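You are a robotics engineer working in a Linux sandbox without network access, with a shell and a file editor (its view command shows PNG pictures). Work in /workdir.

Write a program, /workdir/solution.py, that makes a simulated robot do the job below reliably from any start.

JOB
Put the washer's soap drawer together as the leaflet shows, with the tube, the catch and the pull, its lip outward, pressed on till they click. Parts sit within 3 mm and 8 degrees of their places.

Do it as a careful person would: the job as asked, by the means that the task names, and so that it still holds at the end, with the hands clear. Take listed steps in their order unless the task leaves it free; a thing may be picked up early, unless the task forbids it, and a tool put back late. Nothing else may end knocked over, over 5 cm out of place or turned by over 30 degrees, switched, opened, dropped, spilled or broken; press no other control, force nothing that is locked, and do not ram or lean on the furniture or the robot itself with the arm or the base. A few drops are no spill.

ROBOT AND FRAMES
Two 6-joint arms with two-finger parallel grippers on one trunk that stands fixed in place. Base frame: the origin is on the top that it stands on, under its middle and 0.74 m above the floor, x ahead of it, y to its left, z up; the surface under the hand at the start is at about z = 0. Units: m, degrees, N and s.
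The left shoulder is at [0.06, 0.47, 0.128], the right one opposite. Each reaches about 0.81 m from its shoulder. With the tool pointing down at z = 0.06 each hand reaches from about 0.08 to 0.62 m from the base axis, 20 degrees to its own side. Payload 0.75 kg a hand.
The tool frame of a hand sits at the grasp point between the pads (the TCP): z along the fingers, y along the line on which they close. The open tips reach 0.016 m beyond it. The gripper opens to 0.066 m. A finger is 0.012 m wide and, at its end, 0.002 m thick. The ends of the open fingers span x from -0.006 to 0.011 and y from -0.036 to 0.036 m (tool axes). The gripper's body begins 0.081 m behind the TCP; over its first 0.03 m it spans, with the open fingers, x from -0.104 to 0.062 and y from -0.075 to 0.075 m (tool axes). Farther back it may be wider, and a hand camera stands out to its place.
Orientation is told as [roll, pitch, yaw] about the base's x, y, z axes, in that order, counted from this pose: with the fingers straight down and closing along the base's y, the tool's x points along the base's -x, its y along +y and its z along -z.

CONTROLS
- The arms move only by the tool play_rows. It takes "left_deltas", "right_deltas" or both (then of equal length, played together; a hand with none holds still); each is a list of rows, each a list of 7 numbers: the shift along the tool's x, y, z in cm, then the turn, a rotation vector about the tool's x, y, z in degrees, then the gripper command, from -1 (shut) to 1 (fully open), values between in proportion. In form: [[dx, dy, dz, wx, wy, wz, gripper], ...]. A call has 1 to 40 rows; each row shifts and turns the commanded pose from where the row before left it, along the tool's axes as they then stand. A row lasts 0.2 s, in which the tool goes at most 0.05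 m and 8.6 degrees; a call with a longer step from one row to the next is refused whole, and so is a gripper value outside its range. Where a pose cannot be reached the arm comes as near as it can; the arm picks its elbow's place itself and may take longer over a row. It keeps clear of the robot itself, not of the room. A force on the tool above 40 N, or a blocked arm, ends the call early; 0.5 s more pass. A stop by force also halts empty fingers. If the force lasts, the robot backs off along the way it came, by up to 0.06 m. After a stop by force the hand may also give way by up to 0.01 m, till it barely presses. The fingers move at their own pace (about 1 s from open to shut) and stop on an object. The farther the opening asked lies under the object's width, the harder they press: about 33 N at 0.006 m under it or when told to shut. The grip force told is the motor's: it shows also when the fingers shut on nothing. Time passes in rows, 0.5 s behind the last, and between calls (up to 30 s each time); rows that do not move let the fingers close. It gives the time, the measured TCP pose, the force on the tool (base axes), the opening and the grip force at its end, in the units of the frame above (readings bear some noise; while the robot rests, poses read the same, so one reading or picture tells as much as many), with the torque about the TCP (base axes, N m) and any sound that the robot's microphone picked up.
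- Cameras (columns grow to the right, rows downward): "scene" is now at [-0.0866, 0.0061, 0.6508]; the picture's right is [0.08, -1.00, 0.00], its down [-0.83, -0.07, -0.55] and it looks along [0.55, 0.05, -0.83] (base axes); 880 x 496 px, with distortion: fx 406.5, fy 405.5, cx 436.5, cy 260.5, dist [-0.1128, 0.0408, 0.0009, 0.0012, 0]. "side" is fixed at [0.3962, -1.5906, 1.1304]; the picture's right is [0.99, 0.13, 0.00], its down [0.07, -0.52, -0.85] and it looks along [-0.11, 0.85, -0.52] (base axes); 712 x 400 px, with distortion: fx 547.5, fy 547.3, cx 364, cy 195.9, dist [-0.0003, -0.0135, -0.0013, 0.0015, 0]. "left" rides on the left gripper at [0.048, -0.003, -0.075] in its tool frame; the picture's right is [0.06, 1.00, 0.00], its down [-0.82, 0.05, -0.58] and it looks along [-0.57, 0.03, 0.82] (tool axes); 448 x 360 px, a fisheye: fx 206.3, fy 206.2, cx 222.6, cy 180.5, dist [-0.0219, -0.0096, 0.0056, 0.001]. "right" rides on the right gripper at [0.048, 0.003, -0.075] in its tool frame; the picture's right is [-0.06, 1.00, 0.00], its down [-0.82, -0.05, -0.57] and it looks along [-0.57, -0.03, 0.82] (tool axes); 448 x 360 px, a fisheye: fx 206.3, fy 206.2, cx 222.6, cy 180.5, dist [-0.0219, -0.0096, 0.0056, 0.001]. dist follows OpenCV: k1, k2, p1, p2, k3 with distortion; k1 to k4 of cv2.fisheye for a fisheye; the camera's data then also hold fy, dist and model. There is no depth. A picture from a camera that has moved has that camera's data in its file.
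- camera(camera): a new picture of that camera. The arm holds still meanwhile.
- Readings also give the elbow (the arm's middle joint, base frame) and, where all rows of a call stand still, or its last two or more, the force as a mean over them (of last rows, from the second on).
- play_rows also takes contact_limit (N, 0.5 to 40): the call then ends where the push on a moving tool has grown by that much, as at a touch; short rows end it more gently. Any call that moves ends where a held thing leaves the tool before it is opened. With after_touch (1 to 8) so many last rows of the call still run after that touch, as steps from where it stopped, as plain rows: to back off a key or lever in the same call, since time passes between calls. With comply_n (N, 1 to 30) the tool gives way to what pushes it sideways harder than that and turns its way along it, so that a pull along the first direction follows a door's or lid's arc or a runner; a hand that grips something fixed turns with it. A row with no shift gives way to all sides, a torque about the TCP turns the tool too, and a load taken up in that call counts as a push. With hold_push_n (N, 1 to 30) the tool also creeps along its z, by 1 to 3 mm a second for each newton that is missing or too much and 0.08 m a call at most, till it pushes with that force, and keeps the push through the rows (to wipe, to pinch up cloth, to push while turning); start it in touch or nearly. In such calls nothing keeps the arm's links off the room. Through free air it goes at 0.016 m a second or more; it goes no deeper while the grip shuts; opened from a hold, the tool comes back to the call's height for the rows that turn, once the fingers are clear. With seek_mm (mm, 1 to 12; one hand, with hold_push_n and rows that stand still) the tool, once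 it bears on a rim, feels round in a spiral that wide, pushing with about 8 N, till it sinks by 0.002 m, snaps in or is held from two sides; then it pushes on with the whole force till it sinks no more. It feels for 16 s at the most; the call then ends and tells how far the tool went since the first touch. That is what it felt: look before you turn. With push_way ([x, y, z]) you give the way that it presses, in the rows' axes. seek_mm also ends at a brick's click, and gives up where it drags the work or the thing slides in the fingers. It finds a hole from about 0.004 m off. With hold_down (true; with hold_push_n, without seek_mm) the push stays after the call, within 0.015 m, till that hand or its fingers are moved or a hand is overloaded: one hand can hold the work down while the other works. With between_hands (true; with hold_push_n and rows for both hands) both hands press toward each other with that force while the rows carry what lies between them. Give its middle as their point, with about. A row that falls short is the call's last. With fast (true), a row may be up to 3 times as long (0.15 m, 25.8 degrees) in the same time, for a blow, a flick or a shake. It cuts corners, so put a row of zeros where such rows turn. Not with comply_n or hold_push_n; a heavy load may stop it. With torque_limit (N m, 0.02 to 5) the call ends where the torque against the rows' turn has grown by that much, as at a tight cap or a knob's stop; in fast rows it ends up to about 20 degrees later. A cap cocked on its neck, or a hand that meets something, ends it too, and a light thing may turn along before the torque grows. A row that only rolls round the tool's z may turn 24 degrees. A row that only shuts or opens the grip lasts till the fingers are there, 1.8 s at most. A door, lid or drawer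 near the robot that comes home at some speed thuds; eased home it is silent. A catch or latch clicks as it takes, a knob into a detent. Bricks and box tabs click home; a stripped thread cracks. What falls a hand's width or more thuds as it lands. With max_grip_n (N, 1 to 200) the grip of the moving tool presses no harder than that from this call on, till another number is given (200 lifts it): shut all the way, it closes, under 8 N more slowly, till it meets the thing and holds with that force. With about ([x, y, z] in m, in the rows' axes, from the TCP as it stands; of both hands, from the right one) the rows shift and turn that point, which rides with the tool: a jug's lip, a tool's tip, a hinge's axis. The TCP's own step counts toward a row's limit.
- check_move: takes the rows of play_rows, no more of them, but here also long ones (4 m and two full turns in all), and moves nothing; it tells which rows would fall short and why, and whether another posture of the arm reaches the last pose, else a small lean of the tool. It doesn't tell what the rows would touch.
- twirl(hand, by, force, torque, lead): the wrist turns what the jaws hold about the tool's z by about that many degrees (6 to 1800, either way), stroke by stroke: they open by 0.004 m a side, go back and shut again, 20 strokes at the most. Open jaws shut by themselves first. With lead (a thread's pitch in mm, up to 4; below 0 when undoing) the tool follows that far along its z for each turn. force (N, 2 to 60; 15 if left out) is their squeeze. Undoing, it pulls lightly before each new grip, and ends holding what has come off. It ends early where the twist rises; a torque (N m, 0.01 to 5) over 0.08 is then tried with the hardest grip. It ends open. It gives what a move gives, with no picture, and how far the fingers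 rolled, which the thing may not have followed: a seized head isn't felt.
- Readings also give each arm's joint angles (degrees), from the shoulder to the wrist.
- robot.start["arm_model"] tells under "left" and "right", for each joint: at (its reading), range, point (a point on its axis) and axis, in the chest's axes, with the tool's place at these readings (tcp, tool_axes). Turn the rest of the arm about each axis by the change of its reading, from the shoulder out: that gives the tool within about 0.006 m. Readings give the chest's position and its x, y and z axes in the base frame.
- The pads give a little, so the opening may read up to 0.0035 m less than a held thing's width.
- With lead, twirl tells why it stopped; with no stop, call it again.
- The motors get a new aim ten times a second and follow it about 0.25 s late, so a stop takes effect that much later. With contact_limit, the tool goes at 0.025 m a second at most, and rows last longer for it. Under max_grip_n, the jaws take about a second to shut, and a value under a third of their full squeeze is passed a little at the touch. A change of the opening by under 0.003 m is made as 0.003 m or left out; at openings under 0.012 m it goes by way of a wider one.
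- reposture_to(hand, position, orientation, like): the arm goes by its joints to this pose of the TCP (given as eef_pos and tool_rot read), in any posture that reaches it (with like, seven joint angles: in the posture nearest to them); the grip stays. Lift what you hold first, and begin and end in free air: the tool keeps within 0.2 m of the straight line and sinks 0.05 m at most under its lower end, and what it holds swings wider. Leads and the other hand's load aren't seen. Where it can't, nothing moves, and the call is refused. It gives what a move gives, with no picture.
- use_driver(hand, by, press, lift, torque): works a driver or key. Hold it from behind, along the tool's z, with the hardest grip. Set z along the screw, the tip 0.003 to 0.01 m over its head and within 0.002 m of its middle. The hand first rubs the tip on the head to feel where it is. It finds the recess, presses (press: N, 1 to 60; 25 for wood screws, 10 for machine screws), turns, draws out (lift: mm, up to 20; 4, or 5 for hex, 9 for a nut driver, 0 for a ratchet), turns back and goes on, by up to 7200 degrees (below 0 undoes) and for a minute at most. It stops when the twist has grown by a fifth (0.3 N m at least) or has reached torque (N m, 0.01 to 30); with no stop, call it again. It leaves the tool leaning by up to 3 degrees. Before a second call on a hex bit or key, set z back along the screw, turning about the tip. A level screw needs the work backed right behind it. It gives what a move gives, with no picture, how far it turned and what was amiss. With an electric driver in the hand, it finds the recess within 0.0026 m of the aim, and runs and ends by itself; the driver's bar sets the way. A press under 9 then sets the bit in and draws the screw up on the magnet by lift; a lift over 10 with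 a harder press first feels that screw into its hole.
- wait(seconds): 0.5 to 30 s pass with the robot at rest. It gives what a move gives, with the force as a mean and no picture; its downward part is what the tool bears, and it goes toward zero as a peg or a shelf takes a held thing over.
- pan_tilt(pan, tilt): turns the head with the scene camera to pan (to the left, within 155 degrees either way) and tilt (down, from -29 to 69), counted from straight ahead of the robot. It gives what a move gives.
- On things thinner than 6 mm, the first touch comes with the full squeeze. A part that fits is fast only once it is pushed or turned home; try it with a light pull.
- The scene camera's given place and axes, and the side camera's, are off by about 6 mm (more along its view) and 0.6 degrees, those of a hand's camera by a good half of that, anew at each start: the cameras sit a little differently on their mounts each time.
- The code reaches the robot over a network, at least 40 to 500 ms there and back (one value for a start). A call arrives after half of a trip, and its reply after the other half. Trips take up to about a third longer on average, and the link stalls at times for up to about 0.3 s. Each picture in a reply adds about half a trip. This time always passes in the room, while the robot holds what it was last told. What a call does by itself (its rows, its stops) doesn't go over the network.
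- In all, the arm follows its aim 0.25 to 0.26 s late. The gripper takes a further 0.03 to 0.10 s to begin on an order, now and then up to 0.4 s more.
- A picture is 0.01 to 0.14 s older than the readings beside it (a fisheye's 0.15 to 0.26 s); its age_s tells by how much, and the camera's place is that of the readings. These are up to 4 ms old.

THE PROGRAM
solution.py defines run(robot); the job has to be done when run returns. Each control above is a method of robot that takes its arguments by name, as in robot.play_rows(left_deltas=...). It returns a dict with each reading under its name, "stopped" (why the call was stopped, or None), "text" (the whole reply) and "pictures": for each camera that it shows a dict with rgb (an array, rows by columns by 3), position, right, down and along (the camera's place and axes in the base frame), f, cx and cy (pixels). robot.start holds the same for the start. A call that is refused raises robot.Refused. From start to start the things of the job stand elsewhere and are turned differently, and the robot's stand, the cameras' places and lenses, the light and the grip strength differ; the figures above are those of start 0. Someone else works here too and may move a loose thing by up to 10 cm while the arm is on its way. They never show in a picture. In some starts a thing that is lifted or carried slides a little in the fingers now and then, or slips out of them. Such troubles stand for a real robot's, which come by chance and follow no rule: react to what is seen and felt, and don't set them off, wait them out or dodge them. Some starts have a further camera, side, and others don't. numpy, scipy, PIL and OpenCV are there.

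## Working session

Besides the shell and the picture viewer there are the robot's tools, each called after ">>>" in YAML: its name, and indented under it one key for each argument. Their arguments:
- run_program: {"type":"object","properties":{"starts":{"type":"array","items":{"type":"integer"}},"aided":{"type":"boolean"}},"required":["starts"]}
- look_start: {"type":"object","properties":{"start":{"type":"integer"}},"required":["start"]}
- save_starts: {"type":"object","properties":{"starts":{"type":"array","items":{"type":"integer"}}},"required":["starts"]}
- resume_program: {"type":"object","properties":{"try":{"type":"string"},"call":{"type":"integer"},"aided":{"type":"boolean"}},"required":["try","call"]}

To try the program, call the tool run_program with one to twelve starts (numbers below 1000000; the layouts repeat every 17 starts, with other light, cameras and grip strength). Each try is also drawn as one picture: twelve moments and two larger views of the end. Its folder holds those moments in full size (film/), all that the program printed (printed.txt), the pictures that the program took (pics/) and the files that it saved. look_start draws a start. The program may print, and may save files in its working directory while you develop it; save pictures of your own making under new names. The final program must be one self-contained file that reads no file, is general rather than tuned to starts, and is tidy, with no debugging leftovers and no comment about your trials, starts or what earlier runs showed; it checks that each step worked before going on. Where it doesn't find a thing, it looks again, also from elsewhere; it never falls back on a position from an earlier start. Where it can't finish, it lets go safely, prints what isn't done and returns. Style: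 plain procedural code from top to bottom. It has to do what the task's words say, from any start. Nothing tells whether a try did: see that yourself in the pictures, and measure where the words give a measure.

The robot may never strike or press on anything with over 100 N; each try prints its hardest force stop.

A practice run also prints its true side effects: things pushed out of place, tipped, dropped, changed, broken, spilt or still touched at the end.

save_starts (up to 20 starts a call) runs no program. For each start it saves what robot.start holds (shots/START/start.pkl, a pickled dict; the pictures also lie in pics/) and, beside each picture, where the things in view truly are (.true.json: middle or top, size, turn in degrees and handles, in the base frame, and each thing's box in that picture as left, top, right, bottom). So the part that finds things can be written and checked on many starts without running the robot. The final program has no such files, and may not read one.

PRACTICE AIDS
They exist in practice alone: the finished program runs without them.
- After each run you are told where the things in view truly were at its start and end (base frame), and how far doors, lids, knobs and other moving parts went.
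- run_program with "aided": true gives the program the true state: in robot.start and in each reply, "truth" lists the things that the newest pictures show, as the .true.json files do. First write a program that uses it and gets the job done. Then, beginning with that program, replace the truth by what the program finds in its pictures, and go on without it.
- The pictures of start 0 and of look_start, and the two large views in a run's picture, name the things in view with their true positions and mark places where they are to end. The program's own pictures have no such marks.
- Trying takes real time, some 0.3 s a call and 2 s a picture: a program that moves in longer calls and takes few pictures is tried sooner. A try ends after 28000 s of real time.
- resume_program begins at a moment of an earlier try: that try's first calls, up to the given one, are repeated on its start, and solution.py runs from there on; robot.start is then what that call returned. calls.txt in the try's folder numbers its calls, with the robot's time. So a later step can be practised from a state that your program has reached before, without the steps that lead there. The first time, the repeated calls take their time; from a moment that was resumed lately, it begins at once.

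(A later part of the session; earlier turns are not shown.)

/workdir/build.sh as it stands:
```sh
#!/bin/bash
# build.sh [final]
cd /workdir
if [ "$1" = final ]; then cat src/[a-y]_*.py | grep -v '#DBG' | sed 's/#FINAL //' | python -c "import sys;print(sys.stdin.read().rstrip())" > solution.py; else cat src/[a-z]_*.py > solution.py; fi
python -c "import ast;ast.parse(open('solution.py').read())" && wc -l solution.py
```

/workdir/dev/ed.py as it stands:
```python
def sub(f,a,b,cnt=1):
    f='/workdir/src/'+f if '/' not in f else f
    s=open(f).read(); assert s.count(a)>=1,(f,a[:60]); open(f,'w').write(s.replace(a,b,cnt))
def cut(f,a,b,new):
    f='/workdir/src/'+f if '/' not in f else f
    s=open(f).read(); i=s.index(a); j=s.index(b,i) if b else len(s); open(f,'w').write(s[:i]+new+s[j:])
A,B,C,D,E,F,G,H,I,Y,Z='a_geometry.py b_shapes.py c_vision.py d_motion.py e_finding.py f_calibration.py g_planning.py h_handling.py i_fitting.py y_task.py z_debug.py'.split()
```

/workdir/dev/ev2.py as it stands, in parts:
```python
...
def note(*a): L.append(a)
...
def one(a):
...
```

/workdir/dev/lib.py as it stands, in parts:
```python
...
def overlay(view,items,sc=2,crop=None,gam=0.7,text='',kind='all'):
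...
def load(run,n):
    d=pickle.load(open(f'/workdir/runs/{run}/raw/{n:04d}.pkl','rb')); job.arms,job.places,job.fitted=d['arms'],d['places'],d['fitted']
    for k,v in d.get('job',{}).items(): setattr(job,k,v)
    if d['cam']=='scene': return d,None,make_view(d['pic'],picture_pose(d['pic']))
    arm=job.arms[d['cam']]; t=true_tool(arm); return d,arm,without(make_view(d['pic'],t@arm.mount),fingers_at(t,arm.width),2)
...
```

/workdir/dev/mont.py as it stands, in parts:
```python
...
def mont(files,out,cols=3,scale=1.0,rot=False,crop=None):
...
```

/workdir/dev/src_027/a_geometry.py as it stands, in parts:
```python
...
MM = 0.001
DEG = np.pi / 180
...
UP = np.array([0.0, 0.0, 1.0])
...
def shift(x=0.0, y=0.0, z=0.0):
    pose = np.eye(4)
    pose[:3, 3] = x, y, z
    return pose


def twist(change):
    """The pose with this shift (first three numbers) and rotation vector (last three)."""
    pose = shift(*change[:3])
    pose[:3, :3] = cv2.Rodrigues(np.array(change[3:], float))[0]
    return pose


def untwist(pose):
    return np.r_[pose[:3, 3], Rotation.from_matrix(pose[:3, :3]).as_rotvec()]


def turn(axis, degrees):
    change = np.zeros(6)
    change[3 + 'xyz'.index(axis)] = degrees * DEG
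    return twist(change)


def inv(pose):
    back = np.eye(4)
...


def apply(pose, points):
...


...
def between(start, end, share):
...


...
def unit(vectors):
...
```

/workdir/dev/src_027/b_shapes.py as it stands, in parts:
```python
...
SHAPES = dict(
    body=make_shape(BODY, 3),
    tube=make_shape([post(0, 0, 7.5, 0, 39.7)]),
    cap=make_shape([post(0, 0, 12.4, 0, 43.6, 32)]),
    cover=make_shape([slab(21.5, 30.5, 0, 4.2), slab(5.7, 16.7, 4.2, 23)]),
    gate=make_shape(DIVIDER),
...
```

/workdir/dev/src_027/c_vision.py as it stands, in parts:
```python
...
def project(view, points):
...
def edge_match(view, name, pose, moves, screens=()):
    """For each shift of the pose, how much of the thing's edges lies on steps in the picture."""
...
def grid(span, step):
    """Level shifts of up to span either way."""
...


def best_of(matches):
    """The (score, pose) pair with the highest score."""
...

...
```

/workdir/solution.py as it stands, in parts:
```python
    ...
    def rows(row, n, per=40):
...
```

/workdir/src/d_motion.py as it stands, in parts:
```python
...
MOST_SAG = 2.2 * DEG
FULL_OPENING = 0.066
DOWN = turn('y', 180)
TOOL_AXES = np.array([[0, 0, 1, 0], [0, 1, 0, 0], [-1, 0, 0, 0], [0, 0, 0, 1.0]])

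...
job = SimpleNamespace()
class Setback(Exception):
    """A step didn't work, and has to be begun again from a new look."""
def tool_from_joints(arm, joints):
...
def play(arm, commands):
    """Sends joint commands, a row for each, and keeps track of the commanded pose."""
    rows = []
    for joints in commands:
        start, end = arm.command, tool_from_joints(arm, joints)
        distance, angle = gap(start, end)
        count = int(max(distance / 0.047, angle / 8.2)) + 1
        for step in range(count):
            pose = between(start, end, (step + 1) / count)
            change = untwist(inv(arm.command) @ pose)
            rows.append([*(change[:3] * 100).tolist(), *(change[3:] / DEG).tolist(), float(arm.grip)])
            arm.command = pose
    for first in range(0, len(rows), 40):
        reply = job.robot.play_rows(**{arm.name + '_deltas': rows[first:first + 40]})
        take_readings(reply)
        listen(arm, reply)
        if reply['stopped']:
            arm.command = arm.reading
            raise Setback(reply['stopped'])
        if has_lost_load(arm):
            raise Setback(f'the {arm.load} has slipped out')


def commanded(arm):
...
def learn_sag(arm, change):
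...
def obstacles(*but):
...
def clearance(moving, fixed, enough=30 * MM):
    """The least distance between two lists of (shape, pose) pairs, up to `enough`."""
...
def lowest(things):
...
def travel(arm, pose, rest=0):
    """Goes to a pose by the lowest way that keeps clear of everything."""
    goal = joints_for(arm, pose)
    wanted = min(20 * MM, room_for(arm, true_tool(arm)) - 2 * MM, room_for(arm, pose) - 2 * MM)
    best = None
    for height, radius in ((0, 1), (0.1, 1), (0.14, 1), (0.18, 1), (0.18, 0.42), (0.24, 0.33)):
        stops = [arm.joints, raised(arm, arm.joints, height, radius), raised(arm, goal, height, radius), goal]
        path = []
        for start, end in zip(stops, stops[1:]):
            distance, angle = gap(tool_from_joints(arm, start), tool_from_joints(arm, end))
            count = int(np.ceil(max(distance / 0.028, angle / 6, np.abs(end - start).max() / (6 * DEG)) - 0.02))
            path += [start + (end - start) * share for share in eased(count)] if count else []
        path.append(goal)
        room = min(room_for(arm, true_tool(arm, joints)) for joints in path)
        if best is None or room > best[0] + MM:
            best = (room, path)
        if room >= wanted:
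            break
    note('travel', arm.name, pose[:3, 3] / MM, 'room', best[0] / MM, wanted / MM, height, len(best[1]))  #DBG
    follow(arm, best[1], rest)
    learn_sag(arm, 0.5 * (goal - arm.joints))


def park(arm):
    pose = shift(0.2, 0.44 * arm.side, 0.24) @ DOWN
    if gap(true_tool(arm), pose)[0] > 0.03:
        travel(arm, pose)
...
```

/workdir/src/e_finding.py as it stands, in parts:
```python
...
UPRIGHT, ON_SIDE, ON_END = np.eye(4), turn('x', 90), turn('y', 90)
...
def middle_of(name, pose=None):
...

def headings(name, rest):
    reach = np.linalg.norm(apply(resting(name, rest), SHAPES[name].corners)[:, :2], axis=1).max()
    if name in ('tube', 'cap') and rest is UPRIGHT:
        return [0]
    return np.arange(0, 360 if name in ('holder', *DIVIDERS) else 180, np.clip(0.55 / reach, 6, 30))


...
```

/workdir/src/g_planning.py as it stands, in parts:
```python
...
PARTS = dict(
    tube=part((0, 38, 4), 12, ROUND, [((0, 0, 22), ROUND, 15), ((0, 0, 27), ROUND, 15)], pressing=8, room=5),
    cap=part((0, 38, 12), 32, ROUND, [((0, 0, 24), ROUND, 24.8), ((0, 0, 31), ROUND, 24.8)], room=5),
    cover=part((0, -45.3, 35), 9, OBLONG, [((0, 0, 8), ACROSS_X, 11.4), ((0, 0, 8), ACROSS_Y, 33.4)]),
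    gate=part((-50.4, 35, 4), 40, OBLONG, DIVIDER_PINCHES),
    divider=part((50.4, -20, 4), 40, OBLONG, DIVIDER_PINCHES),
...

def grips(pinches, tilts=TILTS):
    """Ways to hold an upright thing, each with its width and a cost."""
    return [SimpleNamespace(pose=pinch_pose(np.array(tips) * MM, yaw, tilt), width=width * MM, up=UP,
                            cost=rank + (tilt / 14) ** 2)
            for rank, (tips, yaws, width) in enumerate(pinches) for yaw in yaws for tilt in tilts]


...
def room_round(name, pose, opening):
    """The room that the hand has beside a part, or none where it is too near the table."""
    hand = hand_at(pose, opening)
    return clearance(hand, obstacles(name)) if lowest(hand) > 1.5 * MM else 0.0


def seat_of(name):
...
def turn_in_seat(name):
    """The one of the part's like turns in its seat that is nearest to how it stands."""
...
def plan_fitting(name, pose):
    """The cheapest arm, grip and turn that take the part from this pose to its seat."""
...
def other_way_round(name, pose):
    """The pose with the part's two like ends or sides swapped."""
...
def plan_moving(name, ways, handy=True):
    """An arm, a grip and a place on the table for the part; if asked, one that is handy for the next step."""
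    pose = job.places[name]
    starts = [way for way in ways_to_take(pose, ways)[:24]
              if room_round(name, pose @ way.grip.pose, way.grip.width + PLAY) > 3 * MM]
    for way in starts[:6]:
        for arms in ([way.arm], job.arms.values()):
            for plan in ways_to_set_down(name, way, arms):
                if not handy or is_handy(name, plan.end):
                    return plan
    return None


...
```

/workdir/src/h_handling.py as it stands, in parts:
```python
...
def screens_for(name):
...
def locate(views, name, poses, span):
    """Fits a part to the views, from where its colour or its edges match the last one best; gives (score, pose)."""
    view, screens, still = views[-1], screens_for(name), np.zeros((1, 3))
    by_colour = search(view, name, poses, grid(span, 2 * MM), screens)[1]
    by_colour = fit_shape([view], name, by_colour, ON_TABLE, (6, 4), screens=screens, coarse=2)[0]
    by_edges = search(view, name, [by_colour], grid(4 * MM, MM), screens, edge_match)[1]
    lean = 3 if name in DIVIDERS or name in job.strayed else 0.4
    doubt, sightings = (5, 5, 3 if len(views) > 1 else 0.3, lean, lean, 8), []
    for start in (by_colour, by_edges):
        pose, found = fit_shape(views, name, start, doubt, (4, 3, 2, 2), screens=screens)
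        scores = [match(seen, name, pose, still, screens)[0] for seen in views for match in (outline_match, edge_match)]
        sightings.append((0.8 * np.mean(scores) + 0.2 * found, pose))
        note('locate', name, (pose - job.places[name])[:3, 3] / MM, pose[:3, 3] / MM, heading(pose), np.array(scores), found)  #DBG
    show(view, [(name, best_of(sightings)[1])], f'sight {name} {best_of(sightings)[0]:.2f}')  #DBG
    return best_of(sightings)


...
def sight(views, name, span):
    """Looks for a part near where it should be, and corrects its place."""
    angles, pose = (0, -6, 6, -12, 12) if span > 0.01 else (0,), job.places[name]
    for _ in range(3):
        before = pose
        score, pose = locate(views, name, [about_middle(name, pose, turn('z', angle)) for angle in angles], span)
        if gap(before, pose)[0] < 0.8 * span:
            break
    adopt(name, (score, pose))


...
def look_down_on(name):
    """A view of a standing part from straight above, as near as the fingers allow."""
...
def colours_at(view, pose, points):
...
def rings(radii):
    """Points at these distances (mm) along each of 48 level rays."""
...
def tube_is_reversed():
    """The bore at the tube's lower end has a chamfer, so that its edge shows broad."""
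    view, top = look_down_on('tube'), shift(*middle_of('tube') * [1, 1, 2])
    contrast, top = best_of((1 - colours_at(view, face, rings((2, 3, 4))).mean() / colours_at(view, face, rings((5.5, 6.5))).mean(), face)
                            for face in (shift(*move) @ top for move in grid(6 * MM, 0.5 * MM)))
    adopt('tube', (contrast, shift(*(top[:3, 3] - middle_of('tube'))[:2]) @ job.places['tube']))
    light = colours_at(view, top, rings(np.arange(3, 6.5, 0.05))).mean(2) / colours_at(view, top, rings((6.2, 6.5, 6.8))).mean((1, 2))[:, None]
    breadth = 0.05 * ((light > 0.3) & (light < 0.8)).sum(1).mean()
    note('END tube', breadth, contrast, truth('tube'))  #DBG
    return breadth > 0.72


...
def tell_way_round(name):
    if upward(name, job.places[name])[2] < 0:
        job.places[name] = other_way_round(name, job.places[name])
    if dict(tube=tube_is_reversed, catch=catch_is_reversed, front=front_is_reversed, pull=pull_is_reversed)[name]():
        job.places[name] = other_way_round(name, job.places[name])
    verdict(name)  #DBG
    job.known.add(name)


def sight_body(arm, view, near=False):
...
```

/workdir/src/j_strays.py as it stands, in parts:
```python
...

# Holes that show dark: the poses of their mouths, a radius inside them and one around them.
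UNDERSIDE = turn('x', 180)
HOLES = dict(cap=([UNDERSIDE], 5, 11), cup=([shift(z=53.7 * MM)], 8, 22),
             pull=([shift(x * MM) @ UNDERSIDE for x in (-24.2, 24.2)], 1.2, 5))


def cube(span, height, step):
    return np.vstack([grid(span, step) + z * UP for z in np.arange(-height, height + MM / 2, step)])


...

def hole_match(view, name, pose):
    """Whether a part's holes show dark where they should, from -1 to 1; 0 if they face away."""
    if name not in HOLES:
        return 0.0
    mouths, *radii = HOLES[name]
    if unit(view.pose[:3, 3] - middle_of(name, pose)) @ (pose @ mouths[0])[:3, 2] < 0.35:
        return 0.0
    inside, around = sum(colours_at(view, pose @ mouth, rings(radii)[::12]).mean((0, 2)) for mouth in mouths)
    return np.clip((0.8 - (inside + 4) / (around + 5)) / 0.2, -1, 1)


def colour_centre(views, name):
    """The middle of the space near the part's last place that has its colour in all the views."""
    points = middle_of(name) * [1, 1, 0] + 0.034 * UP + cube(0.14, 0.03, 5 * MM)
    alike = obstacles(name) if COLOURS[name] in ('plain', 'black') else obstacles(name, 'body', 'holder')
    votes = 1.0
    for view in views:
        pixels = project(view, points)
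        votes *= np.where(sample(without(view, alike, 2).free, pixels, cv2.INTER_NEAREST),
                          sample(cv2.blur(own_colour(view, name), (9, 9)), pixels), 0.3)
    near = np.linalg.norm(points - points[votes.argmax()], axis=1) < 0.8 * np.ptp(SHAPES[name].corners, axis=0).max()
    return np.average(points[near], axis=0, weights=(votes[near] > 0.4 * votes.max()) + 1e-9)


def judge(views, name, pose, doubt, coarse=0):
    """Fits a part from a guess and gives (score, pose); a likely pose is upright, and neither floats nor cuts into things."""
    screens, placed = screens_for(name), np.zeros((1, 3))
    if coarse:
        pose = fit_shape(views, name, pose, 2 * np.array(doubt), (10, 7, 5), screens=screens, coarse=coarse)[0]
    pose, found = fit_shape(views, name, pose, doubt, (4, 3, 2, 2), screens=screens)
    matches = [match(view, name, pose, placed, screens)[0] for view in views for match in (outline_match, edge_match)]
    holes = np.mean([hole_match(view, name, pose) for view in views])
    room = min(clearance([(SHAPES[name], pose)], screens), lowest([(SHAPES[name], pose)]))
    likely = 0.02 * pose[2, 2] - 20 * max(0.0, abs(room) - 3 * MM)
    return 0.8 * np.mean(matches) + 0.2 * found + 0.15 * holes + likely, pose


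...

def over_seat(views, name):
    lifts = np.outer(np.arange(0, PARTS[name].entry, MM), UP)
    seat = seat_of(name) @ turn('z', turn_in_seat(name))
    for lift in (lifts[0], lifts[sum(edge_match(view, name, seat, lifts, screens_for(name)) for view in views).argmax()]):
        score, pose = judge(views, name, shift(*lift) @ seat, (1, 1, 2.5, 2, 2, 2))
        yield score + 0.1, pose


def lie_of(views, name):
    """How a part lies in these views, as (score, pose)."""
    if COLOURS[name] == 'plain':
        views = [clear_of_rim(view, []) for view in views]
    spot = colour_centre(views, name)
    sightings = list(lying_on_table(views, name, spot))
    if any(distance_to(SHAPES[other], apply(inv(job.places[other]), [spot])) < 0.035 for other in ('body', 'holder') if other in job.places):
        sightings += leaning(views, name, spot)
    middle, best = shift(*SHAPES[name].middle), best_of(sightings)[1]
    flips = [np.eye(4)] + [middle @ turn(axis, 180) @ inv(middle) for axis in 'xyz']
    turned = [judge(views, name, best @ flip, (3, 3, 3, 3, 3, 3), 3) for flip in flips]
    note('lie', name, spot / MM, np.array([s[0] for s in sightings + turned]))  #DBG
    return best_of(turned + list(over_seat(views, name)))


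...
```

```bash
cd /workdir && cat > dev/e.py <<'E'
import sys; sys.path.insert(0,'dev')
from ed import *
J='j_strays.py'
# 1 rounding and re-sync
cut(D,"            pose = between(start, end, (step + 1) / count)\n","    for first in range",
"""            row = (untwist(inv(arm.command) @ between(start, end, (step + 1) / count)) / ROW_UNITS).round(2)
            rows.append([*row.tolist(), float(arm.grip)])
            arm.command = arm.command @ twist(row * ROW_UNITS)
""")
sub(D,"FULL_OPENING = 0.066\n","FULL_OPENING = 0.066\nROW_UNITS = np.repeat([0.01, DEG], 3)\n")
sub(D,"""    learn_sag(arm, 0.5 * (goal - arm.joints))
""","""    learn_sag(arm, 0.5 * (goal - arm.joints))
    if np.abs(arm.sag).max() > MOST_SAG / 2:
        # So much is no sag: the robot's commanded pose has drifted from the one that is tracked here.
        note('RESYNC', arm.name, arm.sag / DEG)  #DBG
        arm.command, arm.sag = tool_from_joints(arm, commanded(arm) - arm.sag), np.zeros(6)
""")
# 2 round parts keep their heading
sub(H,"""    angles, pose = (0, -6, 6, -12, 12) if span > 0.01 else (0,), job.places[name]
""","""    pose = job.places[name]
    angles = (0, -6, 6, -12, 12) if span > 0.01 and not looks_round(name, pose) else (0,)
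""")
sub(E,"""def headings(name, rest):
""","""def looks_round(name, pose):
    return name in ('tube', 'cap') and abs(pose[2, 2]) > 0.9


def headings(name, rest):
""")
sub(E,"    if name in ('tube', 'cap') and rest is UPRIGHT:\n","    if looks_round(name, rest):\n")
# 3 the newest view has to match too
sub(H,"""        sightings.append((0.8 * np.mean(scores) + 0.2 * found, pose))
""","""        sightings.append((min(0.8 * np.mean(scores) + 0.2 * found, np.mean(scores[-2:]) + 0.25), pose))
""")
# 7 table as the part shows it
sub(G,"""    return clearance(hand, obstacles(name)) if lowest(hand) > 1.5 * MM else 0.0
""","""    table = min(0.0, lowest([(SHAPES[name], job.places[name])]))
    return clearance(hand, obstacles(name)) if lowest(hand) > table + 1.5 * MM else 0.0
""")
# 5
sub(I,"""    \"\"\"Takes a part to its seat. One that won't go in is set down, and tried the other way round if it has one.\"\"\"""",
"""    \"\"\"Takes a part to its seat. One that won't go in is set down, to be tried the other way round or looked at anew.\"\"\"""")
sub(I,"""            job.places[name] = other_way_round(name, job.places[name])


def press_on_top""","""            job.places[name] = other_way_round(name, job.places[name])
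        else:
            job.strayed.add(name)
            raise Setback(f'the {name} does not go in')


def press_on_top""")
# 4, 6
cut(J,"# Holes that show dark","def cube",'''# Holes that show dark: the poses of their mouths, a radius inside them and one around them.
UNDERSIDE = turn('x', 180)
HOLES = dict(cap=([UNDERSIDE], 5, 11), cup=([shift(z=53.7 * MM)], 8, 22), tube=([shift(z=39.7 * MM)], 2, 6.2),
             pull=([shift(x * MM) @ UNDERSIDE for x in (-24.2, 24.2)], 1.2, 5))


''')
cut(J,"def hole_match","def colour_centre",'''def band_match(view, pose):
    """Whether the cap's dark band shows near its closed end rather than near the other, from -1 to 1."""
    side = 12.4 * MM * unit(apply(inv(pose), view.pose[:3, 3]) * [1, 1, 0])
    band, plain = (colours_at(view, pose, side + np.outer(np.arange(z - 2, z + 2, 0.5) * MM, UP)).mean(1).min() + 5
                   for z in (33, 10.6))
    return np.clip(np.log(plain / band) / 0.25, -1, 1)


def mark_match(view, name, pose):
    """Whether a part's holes, or else its band, show dark where they should, from -1 to 1; 0 if they face away."""
    if name not in HOLES:
        return 0.0
    mouths, *radii = HOLES[name]
    facing = unit(view.pose[:3, 3] - middle_of(name, pose)) @ (pose @ mouths[0])[:3, 2]
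    if facing < 0.35:
        return band_match(view, pose) if name == 'cap' and facing > -0.6 else 0.0
    inside, around = sum(colours_at(view, pose @ mouth, rings(radii)[::12]).mean((0, 2)) for mouth in mouths)
    return np.clip((0.8 - (inside + 4) / (around + 5)) / 0.2, -1, 1)


''')
sub(J,"holes = np.mean([hole_match(view, name, pose) for view in views])","marks = np.mean([mark_match(view, name, pose) for view in views])")
sub(J,"0.15 * holes","0.15 * marks")
cut(J,"def over_seat","def lie_of",'''def near_seat(views, name):
    """Sightings of a part that stands in its seat, over it or beside it."""
    seat, screens = seat_of(name) @ turn('z', turn_in_seat(name)), screens_for(name)
    for moves in (np.zeros((1, 3)), np.outer(np.arange(0, PARTS[name].entry, MM), UP), grid(0.045, 1.5 * MM)):
        move = moves[sum(edge_match(view, name, seat, moves, screens) for view in views).argmax()]
        score, pose = judge(views, name, shift(*move) @ seat, (1, 1, 2.5, 2, 2, 2))
        yield score + 0.1, pose


''')
sub(J,"list(over_seat(views, name))","list(near_seat(views, name))")
sub(J,"    return best_of(turned + list(near_seat(views, name)))","    note('near seat', np.array([s[0] for s in near_seat(views, name)]))  #DBG\n    return best_of(turned + list(near_seat(views, name)))")
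E
python dev/e.py && cat dev/ev2.py && grep -n "shown\|lie\|SETBACK\|AFTER" runs/027_start68/notes.txt | sed -n '/SETBACK/,$p' | head -20 | cut -c1-160; ls runs/028_start12/raw | tr '\n' ' ' | cut -c200-600
```

```text
exec(open('/workdir/dev/lib.py').read())
from multiprocessing import Pool
L=[]
def note(*a): L.append(a)
_hm=hole_match
def one(a):
    run,name,ns,at=a; t0=time.time(); L.clear()
    views=[load(run,n)[2] for n in ns[:3]]; d=load(run,ns[-1])[0]
    ck=[x for x in calls(run,'hold '+name) if x[0]<ns[0]][-1][0]
    dd=pickle.load(open(f'/workdir/runs/{run}/raw/{ck:04d}.pkl','rb')); arm=dd['arms'][dd['cam']]
    job.places[name]=shift(*at)@rotation_of(true_tool(arm)@arm.hold); job.strayed.add(name)
    sc,pose=lie_of(views,name)
    tilt=np.arccos(pose[2,2].clip(-1,1))/DEG
    u=[project(v,middle_of(name,pose)) for v in views]; k=int(np.argmin([np.linalg.norm(x-[224,120]) for x in u]))
    v=views[k]; u=u[k].clip([60,50],[388,310]); im=overlay(v,[(name,pose)],1.5,(u[0]-60,u[1]-50,u[0]+60,u[1]+50),text=f'{run[9:]} {name} {sc:.2f} {tilt:.0f}')
    s=L[-1][3]
    return f"{run[9:]} {name} {sc:.2f} tilt {tilt:.0f} z {middle_of(name,pose)[2]*1000:.0f} table {s[:3].max():.2f} lean {s[3:-4].max(initial=0):.2f} flips {s[-4:]} spot {(L[-1][2]-middle_of(name,pose)/MM).round(0)} {time.time()-t0:.0f}s", im
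J=[]
for f in sorted(glob.glob('/workdir/runs/026*/notes.txt')):
    run=f.split('/')[-2]
    for m in re.finditer(r'DROPPED (\w+) (\[[^\]]*\]).*(\[np.*\])',open(f).read()):
        if len(sys.argv)>1 and not re.search(sys.argv[1],run[9:]+' '+m[1]): continue
        J.append((run,m[1],eval(m[2]),eval(m[3])))
J.sort(key=lambda j:j[1]); ims=[]
with Pool(2) as p:
    for r,im in p.imap(one,J):
        print(r,flush=True); ims.append(im)
mont(ims,'/workdir/pics/m.png',8,1)
225:[148 312s] SETBACK stopped in row 3 (right hand): the held thing left the tool; the commanded pose is now the measured one
240:[153 321s] shown 39 survey
241:[153 321s] AFTER 
245:[155 332s] shown 40 sight tube 0.69
248:[155 332s] shown 41 sight tube 0.54
250:[155 332s] SETBACK there is no way to get at the tube
263:[158 337s] shown 42 survey
264:[158 337s] AFTER 
268:[160 347s] shown 43 sight tube 0.67
271:[160 347s] shown 44 sight tube 0.64
273:[160 347s] SETBACK there is no way to get at the tube
286:[163 352s] shown 45 survey
287:[163 352s] AFTER 
291:[165 362s] shown 46 sight tube 0.61
294:[165 362s] shown 47 sight tube 0.59
296:[165 362s] SETBACK there is no way to get at the tube
309:[168 368s] shown 48 survey
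310:[168 368s] AFTER 
314:[170 377s] shown 49 sight tube 0.76
317:[170 377s] shown 50 sight tube 0.48
054.pkl 0056.pkl 0059.pkl 0072.pkl 0075.pkl 0077.pkl 0087.pkl 0089.pkl 0101.pkl 0103.pkl 0112.pkl 0114.pkl 0127.pkl 0129.pkl 0131.pkl 0141.pkl 0143.pkl 0154.pkl 0156.pkl 0165.pkl 0167.pkl 0179.pkl 0181.pkl 0191.pkl 0193.pkl 0197.pkl 0224.pkl 0228.pkl 0271.pkl 0273.pkl 0276.pkl 0278.pkl 0280.pkl 0282.pkl 0285.pkl 0287.pkl 0289.pkl 0291.pkl 0294.pkl 0296.pkl 0298.pkl 0301.pkl 0304.pkl 0306.pkl 0308.p
```

```bash
cd /workdir && sed -i '/^_hm=hole_match/d; s/s=L\[-1\]\[3\]/s=L[-2][3]/; s/(L\[-1\]\[2\]-middle_of/(L[-2][2]-middle_of/; s/ flips {s\[-4:\]}/ flips {s[-4:]} seat {L[-1][1]}/' dev/ev2.py && cat > dev/t.py <<'E'
exec(open('/workdir/dev/lib.py').read())
ims=[]
for run,name,ns in (('028_start12','tube',(278,280,282)),('028_start9','cap',(181,183,185))):
    views=[load(run,n)[2] for n in ns]
    sc,pose=lie_of(views,name); print(name,sc,(inv(job.places['body'])@pose)[:3,2:])
    for v in views:
        u=project(v,middle_of(name,pose)); ims.append(overlay(v,[(name,pose)],2,(u[0]-50,u[1]-40,u[0]+50,u[1]+40)))
    if name=='tube':
        job.places[name]=pose; p=plan_fitting(name,pose); print(p and (p.cost,p.grip.cost))
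mont(ims,'/workdir/pics/m1.png',6,1)
E
python dev/t.py; python dev/ev2.py 'cap|tube' | cut -c1-170
```

```text
lie tube [206.74  17.69  43.42] [0.24 0.14 0.07 0.26 0.26 0.23 0.24 0.18 0.19 0.23 0.32 0.28 0.38 0.33 0.32 0.34 0.33 0.37 0.27 0.27 0.37]
near seat [0.4  0.36 0.7 ]
tube 0.6992755582538468 [[ 0.    0.01]
 [-0.02  0.04]
 [ 1.    0.  ]]
(np.float64(0.526689855731955), 0.0)
lie cap [167.02 -47.84  16.13] [0.43 0.81 0.81 0.77 1.07 1.07 0.77]
near seat [ 0.16 -0.28  0.06]
cap 1.0727849737141884 [[-0.41  0.06]
 [ 0.91  0.19]
 [-0.    0.01]]
11 cap 0.88 tilt 0 z 24 table 0.92 lean 0.00 flips [0.88 0.69 0.69 0.88] seat [0.12 0.11 0.02] spot [-1. -1. -4.] 2s
14 cap 0.73 tilt 1 z 34 table 0.67 lean 0.63 flips [0.63 0.44 0.45 0.63] seat [0.73 0.73 0.73] spot [ 3. -9. 18.] 6s
15 cap 0.97 tilt 94 z 11 table 1.04 lean 0.00 flips [0.97 0.78 0.78 0.97] seat [ 0.07 -0.35  0.02] spot [-0. -1.  5.] 1s
16 cap 0.89 tilt 1 z 21 table 0.92 lean 0.00 flips [0.89 0.7  0.7  0.88] seat [0.15 0.14 0.12] spot [-2.  0. -1.] 2s
21 cap 0.90 tilt 0 z 20 table 0.93 lean 0.00 flips [0.9  0.7  0.71 0.89] seat [0.05 0.05 0.23] spot [-1. -1. -1.] 2s
22 cap 1.06 tilt 89 z 11 table 1.10 lean 0.00 flips [1.06 0.84 0.83 1.06] seat [ 0.17 -0.22  0.24] spot [-1. -2.  4.] 1s
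7 cap 1.04 tilt 89 z 11 table 1.08 lean 0.00 flips [1.04 0.77 0.77 1.04] seat [ 0.12 -0.13  0.15] spot [-2. -1.  4.] 2s
9 cap 0.91 tilt 0 z 22 table 0.95 lean 0.00 flips [0.91 0.72 0.72 0.9 ] seat [ 0.19 -0.28  0.13] spot [-0.  0.  5.] 1s
11 tube 0.70 tilt 89 z 5 table 0.67 lean 0.00 flips [0.64 0.7  0.7  0.64] seat [0.17 0.08 0.22] spot [-1. -1.  6.] 1s
15 tube 0.66 tilt 81 z 10 table 0.71 lean 0.00 flips [0.66 0.59 0.59 0.57] seat [0.2  0.06 0.19] spot [ 1. -3.  5.] 1s
21 tube 0.75 tilt 1 z 26 table 0.09 lean 0.34 flips [0.36 0.36 0.35 0.36] seat [0.74 0.74 0.75] spot [-117.  -30.   16.] 3s
7 tube 0.86 tilt 1 z 19 table 0.92 lean 0.00 flips [0.86 0.67 0.67 0.86] seat [0.25 0.25 0.4 ] spot [-1.  0. 14.] 1s
```

```bash
cd /workdir && python - <<'E'
import re,glob,collections,numpy as np
R=collections.defaultdict(list)
for f in glob.glob('runs/02[478]*/notes.txt'):
    last={}
    for l in open(f):
        m=re.match(r'\[(\d+) \d+s\] locate (\w+) .*\[([^\]]*)\] ([\d.]+)$',l.strip())
        if m:
            s=np.array(m[3].split(),float)
            if len(s)==4:
                k=(f[5:16],m[1],m[2]); sc=0.8*s.mean()+0.2*float(m[4])
                if k not in last or sc>last[k][0]: last[k]=(sc,s[2:].mean())
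    for k,v in last.items(): R[k[2]].append((round(v[1],2),round(v[0],2),k[0][4:],k[1]))
for n,v in R.items(): print(n,len(v),[tuple(map(str,x)) for x in sorted(v)[:3]])
E
python - <<'E'
import sys; sys.path.insert(0,'/workdir/dev')
from ed import *
sub(H,"view, top = look_down_on('tube'), shift(*middle_of('tube') * [1, 1, 2])","view, top = look_down_on('tube'), shift(*middle_of('tube') + SHAPES['tube'].middle)")
E
sed -i "s/pinches, tilts=TILTS/pinches, tilts=TILTS/" src/g_planning.py; grep -n "def look_down_on" -A9 src/h_handling.py | head -3
```

```text
front 40 [('0.03', '0.52', 'start4/', '109'), ('0.52', '0.68', 'start14', '142'), ('0.7', '0.76', 'start11', '120')]
pull 37 [('0.62', '0.82', 'start14', '318'), ('0.69', '0.82', 'start53', '525'), ('0.69', '0.85', 'start70', '524')]
tube 101 [('0.02', '0.21', 'start55', '107'), ('0.43', '0.49', 'start70', '77'), ('0.43', '0.54', 'start55', '144')]
cap 44 [('0.7', '0.79', 'start9/', '2776'), ('0.74', '0.78', 'start72', '124'), ('0.74', '0.8', 'start55', '215')]
cover 24 [('0.6', '0.64', 'start84', '220'), ('0.84', '0.89', 'start84', '393'), ('0.88', '0.91', 'start81', '228')]
gate 23 [('0.68', '0.72', 'start56', '253'), ('0.7', '0.71', 'start70', '239'), ('0.7', '0.75', 'start62', '245')]
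divider 24 [('0.57', '0.7', 'start2/', '357'), ('0.65', '0.73', 'start57', '460'), ('0.66', '0.62', 'start69', '348')]
cup 24 [('0.06', '0.25', 'start83', '377'), ('0.83', '0.88', 'start53', '321'), ('0.86', '0.86', 'start70', '331')]
catch 66 [('0.0', '0.17', 'start56', '534'), ('0.0', '0.18', 'start56', '565'), ('0.0', '0.21', 'start56', '503')]
60:def look_down_on(name):
61-    """A view of a standing part from straight above, as near as the fingers allow."""
62-    arm, spot = nearest_arm(middle_of(name)), middle_of(name) * [1, 1, 0]
```

```bash
cd /workdir && ./build.sh && python - <<'E'
import pickle,glob,os
for s in range(0,40):
    f=f'shots/{s}/start.pkl'
    if os.path.exists(f):
        d=pickle.load(open(f,'rb')); print(s,int(abs(d['left_eef_pos'][0]*1e4+d['right_eef_pos'][1]*1e4))%3,end='; ')
E
```

```text
2120 solution.py
0 0; 1 0; 2 1; 3 2; 4 0; 5 2; 6 0; 7 0; 8 0; 9 2; 10 1; 11 0; 12 2; 13 0; 14 0; 15 0; 16 0; 
```

>>> run_program:
  starts: [4,9,12,3,5,10,7,8]
  aided: true

```text
start 4: the program ran to its end; ended at 962 s after 378 calls; force stops 0; side effects: none; picture: runs/030_start4/film.png
truly, at the start (base frame, m): soap drawer body middle [0.188, -0.068, 0.022], turned -61.0 degrees; siphon cap middle [0.342, 0.0, 0.022], turned -118.0 degrees; softener cover middle [0.121, -0.274, 0.012], turned 82.0 degrees; liquid gate middle [0.251, 0.137, 0.033], turned -85.0 degrees; soak divider middle [0.304, 0.142, 0.033], turned -85.0 degrees; bleach cup middle [0.417, -0.073, 0.027], turned -37.0 degrees; drawer front middle [0.183, 0.251, 0.032], turned -85.0 degrees; siphon tube middle [0.251, -0.223, 0.008], turned 40.0 degrees; release catch middle [0.374, -0.225, 0.008], turned 25.0 degrees; drawer pull middle [-0.021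, 0.167, 0.007], turned 62.0 degrees; divider holder middle [0.278, 0.14, 0.011], turned -85.0 degrees; soap drawer leaflet middle [0.578, -0.053, 0.133], turned -91.0 degrees
truly, at the end (base frame, m): soap drawer body middle [0.203, -0.055, 0.022], turned -91.0 degrees; siphon cap middle [0.342, 0.0, 0.022], turned -118.0 degrees; softener cover middle [0.121, -0.274, 0.012], turned 82.0 degrees; liquid gate middle [0.251, 0.137, 0.033], turned -85.0 degrees; soak divider middle [0.304, 0.142, 0.033], turned -85.0 degrees; bleach cup middle [0.417, -0.073, 0.027], turned -37.0 degrees; drawer front middle [0.111, -0.054, 0.032], turned -91.0 degrees; siphon tube middle [0.251, -0.223, 0.008], turned 40.0 degrees; release catch middle [0.374, -0.225, 0.008], turned 25.0 degrees; drawer pull middle [0.051, -0.064, 0.01], turned -96.0 degrees; divider holder middle [0.278, 0.14, 0.011], turned -85.0 degrees
Setback with the front: the front has slipped out
Setback with the pull: the pull has slipped out
Setback with the pull: the pull has slipped out
Setback with the pull: there is no way to get at the pull
Setback with the pull: there is no way to get at the pull
Setback with the pull: there is no way to get at the pull
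Setback with the pull: there is no way to get at the pull
Setback with the pull: there is no way to get at the pull
Setback with the pull: there is no way to get at the pull
Not in place: pull.
real 1198 cpu 143 calls 378

start 9: the program ran to its end; ended at 980 s after 498 calls; force stops 0; side effects: none; picture: runs/030_start9/film.png
truly, at the start (base frame, m): soap drawer body middle [0.367, -0.059, 0.022], turned 101.0 degrees; siphon cap middle [0.177, -0.043, 0.022], turned 67.0 degrees; softener cover middle [0.04, -0.274, 0.012], turned 35.0 degrees; liquid gate middle [0.354, 0.131, 0.033], turned -93.0 degrees; soak divider middle [0.408, 0.128, 0.033], turned -93.0 degrees; bleach cup middle [0.371, -0.233, 0.027], turned -46.0 degrees; drawer front middle [0.14, 0.097, 0.032], turned -53.0 degrees; siphon tube middle [0.258, -0.282, 0.008], turned -97.0 degrees; release catch middle [0.152, -0.257, 0.008], turned -139.0 degrees; drawer pull middle [0.358, 0.361, 0.007], turned 42.0 degrees; divider holder middle [0.381, 0.129, 0.011], turned -93.0 degrees; soap drawer leaflet middle [0.625, -0.052, 0.133], turned -94.0 degrees
truly, at the end (base frame, m): soap drawer body middle [0.31, -0.007, 0.022], turned 71.0 degrees; siphon cap middle [0.279, 0.004, 0.034], turned 34.0 degrees; softener cover middle [0.04, -0.274, 0.012], turned 35.0 degrees; liquid gate middle [0.354, 0.131, 0.033], turned -93.0 degrees; soak divider middle [0.408, 0.128, 0.033], turned -93.0 degrees; bleach cup middle [0.371, -0.233, 0.027], turned -46.0 degrees; drawer front middle [0.14, 0.097, 0.032], turned -53.0 degrees; release catch middle [0.231, 0.02, 0.044], turned 71.0 degrees; drawer pull middle [0.358, 0.361, 0.007], turned 42.0 degrees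; divider holder middle [0.381, 0.129, 0.011], turned -93.0 degrees
Setback with the cap: the cap has slipped out
Setback with the cap: the cap has slipped out
Setback with the catch: the catch has slipped out
WRONG WAY catch
The drawer is together.
real 1327 cpu 156 calls 498

start 12: the program ran to its end; ended at 1023 s after 452 calls; force stops 0; side effects: none; picture: runs/030_start12/film.png
truly, at the start (base frame, m): soap drawer body middle [0.3, 0.067, 0.022], turned -95.0 degrees; siphon cap middle [0.178, -0.264, 0.022], turned 57.0 degrees; softener cover middle [0.401, -0.129, 0.012], turned 26.0 degrees; liquid gate middle [0.355, 0.265, 0.033], turned -126.0 degrees; soak divider middle [0.399, 0.234, 0.033], turned -126.0 degrees; bleach cup middle [0.12, -0.006, 0.027], turned 47.0 degrees; drawer front middle [0.131, 0.203, 0.032], turned -89.0 degrees; siphon tube middle [0.271, -0.099, 0.008], turned 56.0 degrees; release catch middle [0.257, -0.207, 0.008], turned 89.0 degrees; drawer pull middle [0.391, 0.409, 0.007], turned 137.0 degrees; divider holder middle [0.377, 0.249, 0.011], turned -126.0 degrees; soap drawer leaflet middle [0.6, 0.002, 0.133], turned -86.0 degrees
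truly, at the end (base frame, m): soap drawer body middle [0.254, 0.048, 0.022], turned -140.0 degrees; siphon cap middle [0.276, 0.023, 0.034], turned 179.0 degrees; softener cover middle [0.401, -0.129, 0.012], turned 26.0 degrees; liquid gate middle [0.355, 0.265, 0.033], turned -126.0 degrees; soak divider middle [0.399, 0.234, 0.033], turned -126.0 degrees; bleach cup middle [0.12, -0.006, 0.027], turned 47.0 degrees; drawer front middle [0.131, 0.203, 0.032], turned -89.0 degrees; siphon tube middle [0.276, 0.023, 0.024], turned 150.0 degrees; release catch middle [0.308, -0.016, 0.044], turned 39.0 degrees; drawer pull middle [0.391, 0.409, 0.007], turned 137.0 degrees; divider holder middle [0.377, 0.249, 0.011], turned -126.0 degrees
Setback with the tube: the tube has slipped out
Setback with the cap: the cap has slipped out
Setback with the cap: the cap has slipped out
Setback with the catch: the catch has slipped out
The drawer is together.
real 1368 cpu 142 calls 452

start 3: the program ran to its end; ended at 878 s after 477 calls; force stops 0; side effects: none; picture: runs/030_start3/film.png
truly, at the start (base frame, m): soap drawer body middle [0.32, -0.039, 0.022], turned 91.0 degrees; siphon cap middle [0.33, -0.376, 0.022], turned -31.0 degrees; softener cover middle [0.382, -0.281, 0.012], turned -133.0 degrees; liquid gate middle [0.346, 0.13, 0.033], turned -99.0 degrees; soak divider middle [0.399, 0.121, 0.033], turned -99.0 degrees; bleach cup middle [0.219, -0.253, 0.027], turned 120.0 degrees; drawer front middle [0.232, 0.197, 0.032], turned -73.0 degrees; siphon tube middle [0.19, -0.171, 0.008], turned 144.0 degrees; release catch middle [0.47, -0.354, 0.008], turned 9.0 degrees; drawer pull middle [0.122, 0.069, 0.007], turned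 -92.0 degrees; divider holder middle [0.372, 0.126, 0.011], turned -99.0 degrees; soap drawer leaflet middle [0.587, -0.063, 0.133], turned -88.0 degrees
truly, at the end (base frame, m): soap drawer body middle [0.319, -0.042, 0.022], turned 92.0 degrees; siphon cap middle [0.286, -0.043, 0.034], turned 32.0 degrees; softener cover middle [0.382, -0.281, 0.012], turned -133.0 degrees; liquid gate middle [0.346, 0.13, 0.033], turned -99.0 degrees; soak divider middle [0.399, 0.121, 0.033], turned -99.0 degrees; bleach cup middle [0.219, -0.253, 0.027], turned 120.0 degrees; drawer front middle [0.232, 0.197, 0.032], turned -73.0 degrees; siphon tube middle [0.286, -0.043, 0.024], turned 152.0 degrees; release catch middle [0.236, -0.045, 0.044], turned -89.0 degrees; drawer pull middle [0.122, 0.069, 0.007], turned -92.0 degrees; divider holder middle [0.372, 0.126, 0.011], turned -99.0 degrees
Setback with the cap: the cap has slipped out
Setback with the cap: the cap has slipped out
Setback with the catch: the catch has slipped out
The drawer is together.
real 1244 cpu 111 calls 477

start 5: the program ran to its end; ended at 1224 s after 514 calls; force stops 0; side effects: none; picture: runs/030_start5/film.png
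truly, at the start (base frame, m): soap drawer body middle [0.154, -0.039, 0.022], turned 93.0 degrees; siphon cap middle [0.053, -0.205, 0.022], turned 111.0 degrees; softener cover middle [0.271, -0.247, 0.012], turned -110.0 degrees; liquid gate middle [0.283, 0.039, 0.033], turned -90.0 degrees; soak divider middle [0.336, 0.039, 0.033], turned -90.0 degrees; bleach cup middle [0.392, -0.321, 0.027], turned -67.0 degrees; drawer front middle [0.059, 0.146, 0.032], turned -85.0 degrees; siphon tube middle [0.182, -0.226, 0.008], turned 109.0 degrees; release catch middle [0.04, -0.289, 0.008], turned -68.0 degrees; drawer pull middle [0.241, 0.275, 0.007], turned -117.0 degrees; soap drawer leaflet middle [0.5, 0.067, 0.133], turned -91.0 degrees
truly, at the end (base frame, m): soap drawer body middle [0.157, -0.101, 0.022], turned 137.0 degrees; siphon cap middle [0.134, -0.124, 0.034], turned -143.0 degrees; softener cover middle [0.271, -0.247, 0.012], turned -110.0 degrees; liquid gate middle [0.283, 0.039, 0.033], turned -90.0 degrees; soak divider middle [0.336, 0.039, 0.033], turned -90.0 degrees; bleach cup middle [0.392, -0.321, 0.027], turned -67.0 degrees; drawer front middle [0.059, 0.146, 0.032], turned -85.0 degrees; siphon tube middle [0.134, -0.125, 0.024], turned 80.0 degrees; release catch middle [0.096, -0.357, 0.013], turned -7.0 degrees; drawer pull middle [0.241, 0.275, 0.007], turned -117.0 degrees
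Setback with the tube: stopped in row 6 (right hand): the held thing left the tool; the commanded pose is now the measured one
Setback with the tube: the tube has slipped out
Setback with the cap: the cap has slipped out
Setback with the cap: the cap has slipped out
Setback with the catch: stopped in row 13 (right hand): the held thing left the tool; the commanded pose is now the measured one
Setback with the catch: there is no way to get at the catch
Setback with the catch: there is no way to get at the catch
Setback with the catch: there is no way to get at the catch
Setback with the catch: there is no way to get at the catch
Setback with the catch: there is no way to get at the catch
Setback with the catch: there is no way to get at the catch
Setback with the catch: there is no way to get at the catch
Not in place: catch.
real 1593 cpu 210 calls 514

start 10: the program ran to its end; ended at 916 s after 336 calls; force stops 0; side effects: none; picture: runs/030_start10/film.png
truly, at the start (base frame, m): soap drawer body middle [0.287, -0.032, 0.022], turned -16.0 degrees; siphon cap middle [0.36, -0.191, 0.022], turned -42.0 degrees; softener cover middle [0.23, -0.31, 0.012], turned -69.0 degrees; liquid gate middle [0.3, 0.234, 0.033], turned -103.0 degrees; soak divider middle [0.352, 0.221, 0.033], turned -103.0 degrees; bleach cup middle [0.12, -0.104, 0.027], turned 1.0 degrees; drawer front middle [0.093, 0.222, 0.032], turned -78.0 degrees; siphon tube middle [0.114, 0.004, 0.008], turned -137.0 degrees; release catch middle [0.122, -0.206, 0.008], turned -20.0 degrees; drawer pull middle [0.244, 0.395, 0.007], turned 172.0 degrees; divider holder middle [0.326, 0.227, 0.011], turned -103.0 degrees; soap drawer leaflet middle [0.552, -0.026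, 0.133], turned -78.0 degrees
truly, at the end (base frame, m): soap drawer body middle [0.244, -0.063, 0.022], turned -16.0 degrees; siphon cap middle [0.36, -0.191, 0.022], turned -42.0 degrees; softener cover middle [0.231, -0.111, 0.047], turned -15.0 degrees; liquid gate middle [0.209, -0.003, 0.021], turned 164.0 degrees; soak divider middle [0.352, 0.222, 0.033], turned -104.0 degrees; bleach cup middle [0.305, -0.032, 0.031], turned -16.0 degrees; drawer front middle [0.093, 0.222, 0.032], turned -78.0 degrees; siphon tube middle [0.114, 0.004, 0.008], turned -137.0 degrees; release catch middle [0.122, -0.206, 0.008], turned -20.0 degrees; drawer pull middle [0.244, 0.395, 0.007], turned 172.0 degrees; divider holder middle [0.326, 0.228, 0.011], turned -104.0 degrees
Setback with the cover: the cover has slipped out
Setback with the cup: the cup has slipped out
Setback with the cup: the cup is not where it was
Setback with the cup: the cup has slipped out
Setback with the gate: the gate has slipped out
Setback with the gate: the gate has slipped out
Setback with the gate: there is no way to get at the gate
Setback with the gate: there is no way to get at the gate
Setback with the gate: there is no way to get at the gate
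Setback with the gate: there is no way to get at the gate
Setback with the gate: there is no way to get at the gate
Setback with the gate: there is no way to get at the gate
Not in place: gate, divider.
real 1233 cpu 277 calls 336

start 7: the program ran to its end; ended at 559 s after 168 calls; force stops 0; side effects: none; picture: runs/030_start7/film.png
truly, at the start (base frame, m): soap drawer body middle [0.3, 0.062, 0.022], turned 63.0 degrees; siphon cap middle [0.156, -0.104, 0.022], turned -48.0 degrees; softener cover middle [0.406, -0.13, 0.012], turned -82.0 degrees; liquid gate middle [0.352, 0.271, 0.033], turned -88.0 degrees; soak divider middle [0.406, 0.273, 0.033], turned -88.0 degrees; bleach cup middle [0.239, -0.205, 0.027], turned -87.0 degrees; drawer front middle [0.248, 0.291, 0.032], turned -107.0 degrees; siphon tube middle [0.336, -0.143, 0.008], turned 136.0 degrees; release catch middle [0.401, -0.33, 0.008], turned 112.0 degrees; drawer pull middle [0.228, 0.406, 0.007], turned -178.0 degrees; divider holder middle [0.379, 0.272, 0.011], turned -88.0 degrees; soap drawer leaflet middle [0.6, -0.069, 0.133], turned -96.0 degrees
truly, at the end (base frame, m): soap drawer body middle [0.208, 0.031, 0.022], turned 80.0 degrees; siphon cap middle [0.156, -0.104, 0.022], turned -48.0 degrees; softener cover middle [0.406, -0.13, 0.012], turned -82.0 degrees; liquid gate middle [0.353, 0.271, 0.033], turned -88.0 degrees; soak divider middle [0.406, 0.273, 0.033], turned -88.0 degrees; bleach cup middle [0.239, -0.205, 0.027], turned -87.0 degrees; drawer front middle [0.307, 0.279, 0.01], turned -97.0 degrees; siphon tube middle [0.336, -0.143, 0.008], turned 136.0 degrees; release catch middle [0.401, -0.33, 0.008], turned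 112.0 degrees; drawer pull middle [0.228, 0.406, 0.007], turned -178.0 degrees; divider holder middle [0.38, 0.272, 0.011], turned -88.0 degrees
Setback with the front: the front has slipped out
Setback with the front: there is no way to get at the front
Setback with the front: there is no way to get at the front
Setback with the front: there is no way to get at the front
Setback with the front: there is no way to get at the front
Setback with the front: there is no way to get at the front
Setback with the front: there is no way to get at the front
Setback with the front: there is no way to get at the front
Not in place: front, pull.
real 818 cpu 253 calls 168

start 8: the program ran to its end; ended at 1299 s after 488 calls; force stops 0; side effects: none; picture: runs/030_start8/film.png
truly, at the start (base frame, m): soap drawer body middle [0.259, -0.006, 0.022], turned 67.0 degrees; siphon cap middle [0.139, -0.176, 0.022], turned 83.0 degrees; softener cover middle [0.176, -0.283, 0.012], turned -160.0 degrees; liquid gate middle [0.25, 0.177, 0.033], turned -70.0 degrees; soak divider middle [0.3, 0.196, 0.033], turned -70.0 degrees; bleach cup middle [0.074, -0.143, 0.027], turned -37.0 degrees; drawer front middle [0.175, 0.257, 0.032], turned -100.0 degrees; siphon tube middle [0.255, -0.222, 0.008], turned 140.0 degrees; release catch middle [0.374, -0.168, 0.008], turned 72.0 degrees; drawer pull middle [0.033, 0.128, 0.007], turned 41.0 degrees; divider holder middle [0.275, 0.186, 0.011], turned -70.0 degrees; soap drawer leaflet middle [0.531, 0.088, 0.133], turned -98.0 degrees
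truly, at the end (base frame, m): soap drawer body middle [0.23, -0.008, 0.022], turned 100.0 degrees; siphon cap middle [0.139, -0.176, 0.022], turned 83.0 degrees; softener cover middle [0.176, -0.283, 0.012], turned -160.0 degrees; liquid gate middle [0.25, 0.177, 0.033], turned -70.0 degrees; soak divider middle [0.3, 0.196, 0.033], turned -70.0 degrees; bleach cup middle [0.074, -0.143, 0.027], turned -37.0 degrees; drawer front middle [0.321, 0.008, 0.032], turned 100.0 degrees; siphon tube middle [0.255, -0.222, 0.008], turned 140.0 degrees; release catch middle [0.374, -0.168, 0.008], turned 72.0 degrees; drawer pull middle [0.272, 0.003, 0.051], turned 113.0 degrees; divider holder middle [0.275, 0.186, 0.011], turned -70.0 degrees
Setback with the front: the front has slipped out
Setback with the pull: the pull has slipped out
Setback with the pull: the pull has slipped out
Setback with the pull: the fingers missed the pull
Setback with the pull: the fingers missed the pull
Setback with the pull: the fingers missed the pull
Setback with the pull: the fingers missed the pull
Setback with the pull: the fingers missed the pull
Setback with the pull: the fingers missed the pull
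Not in place: pull.
real 1632 cpu 284 calls 488
```

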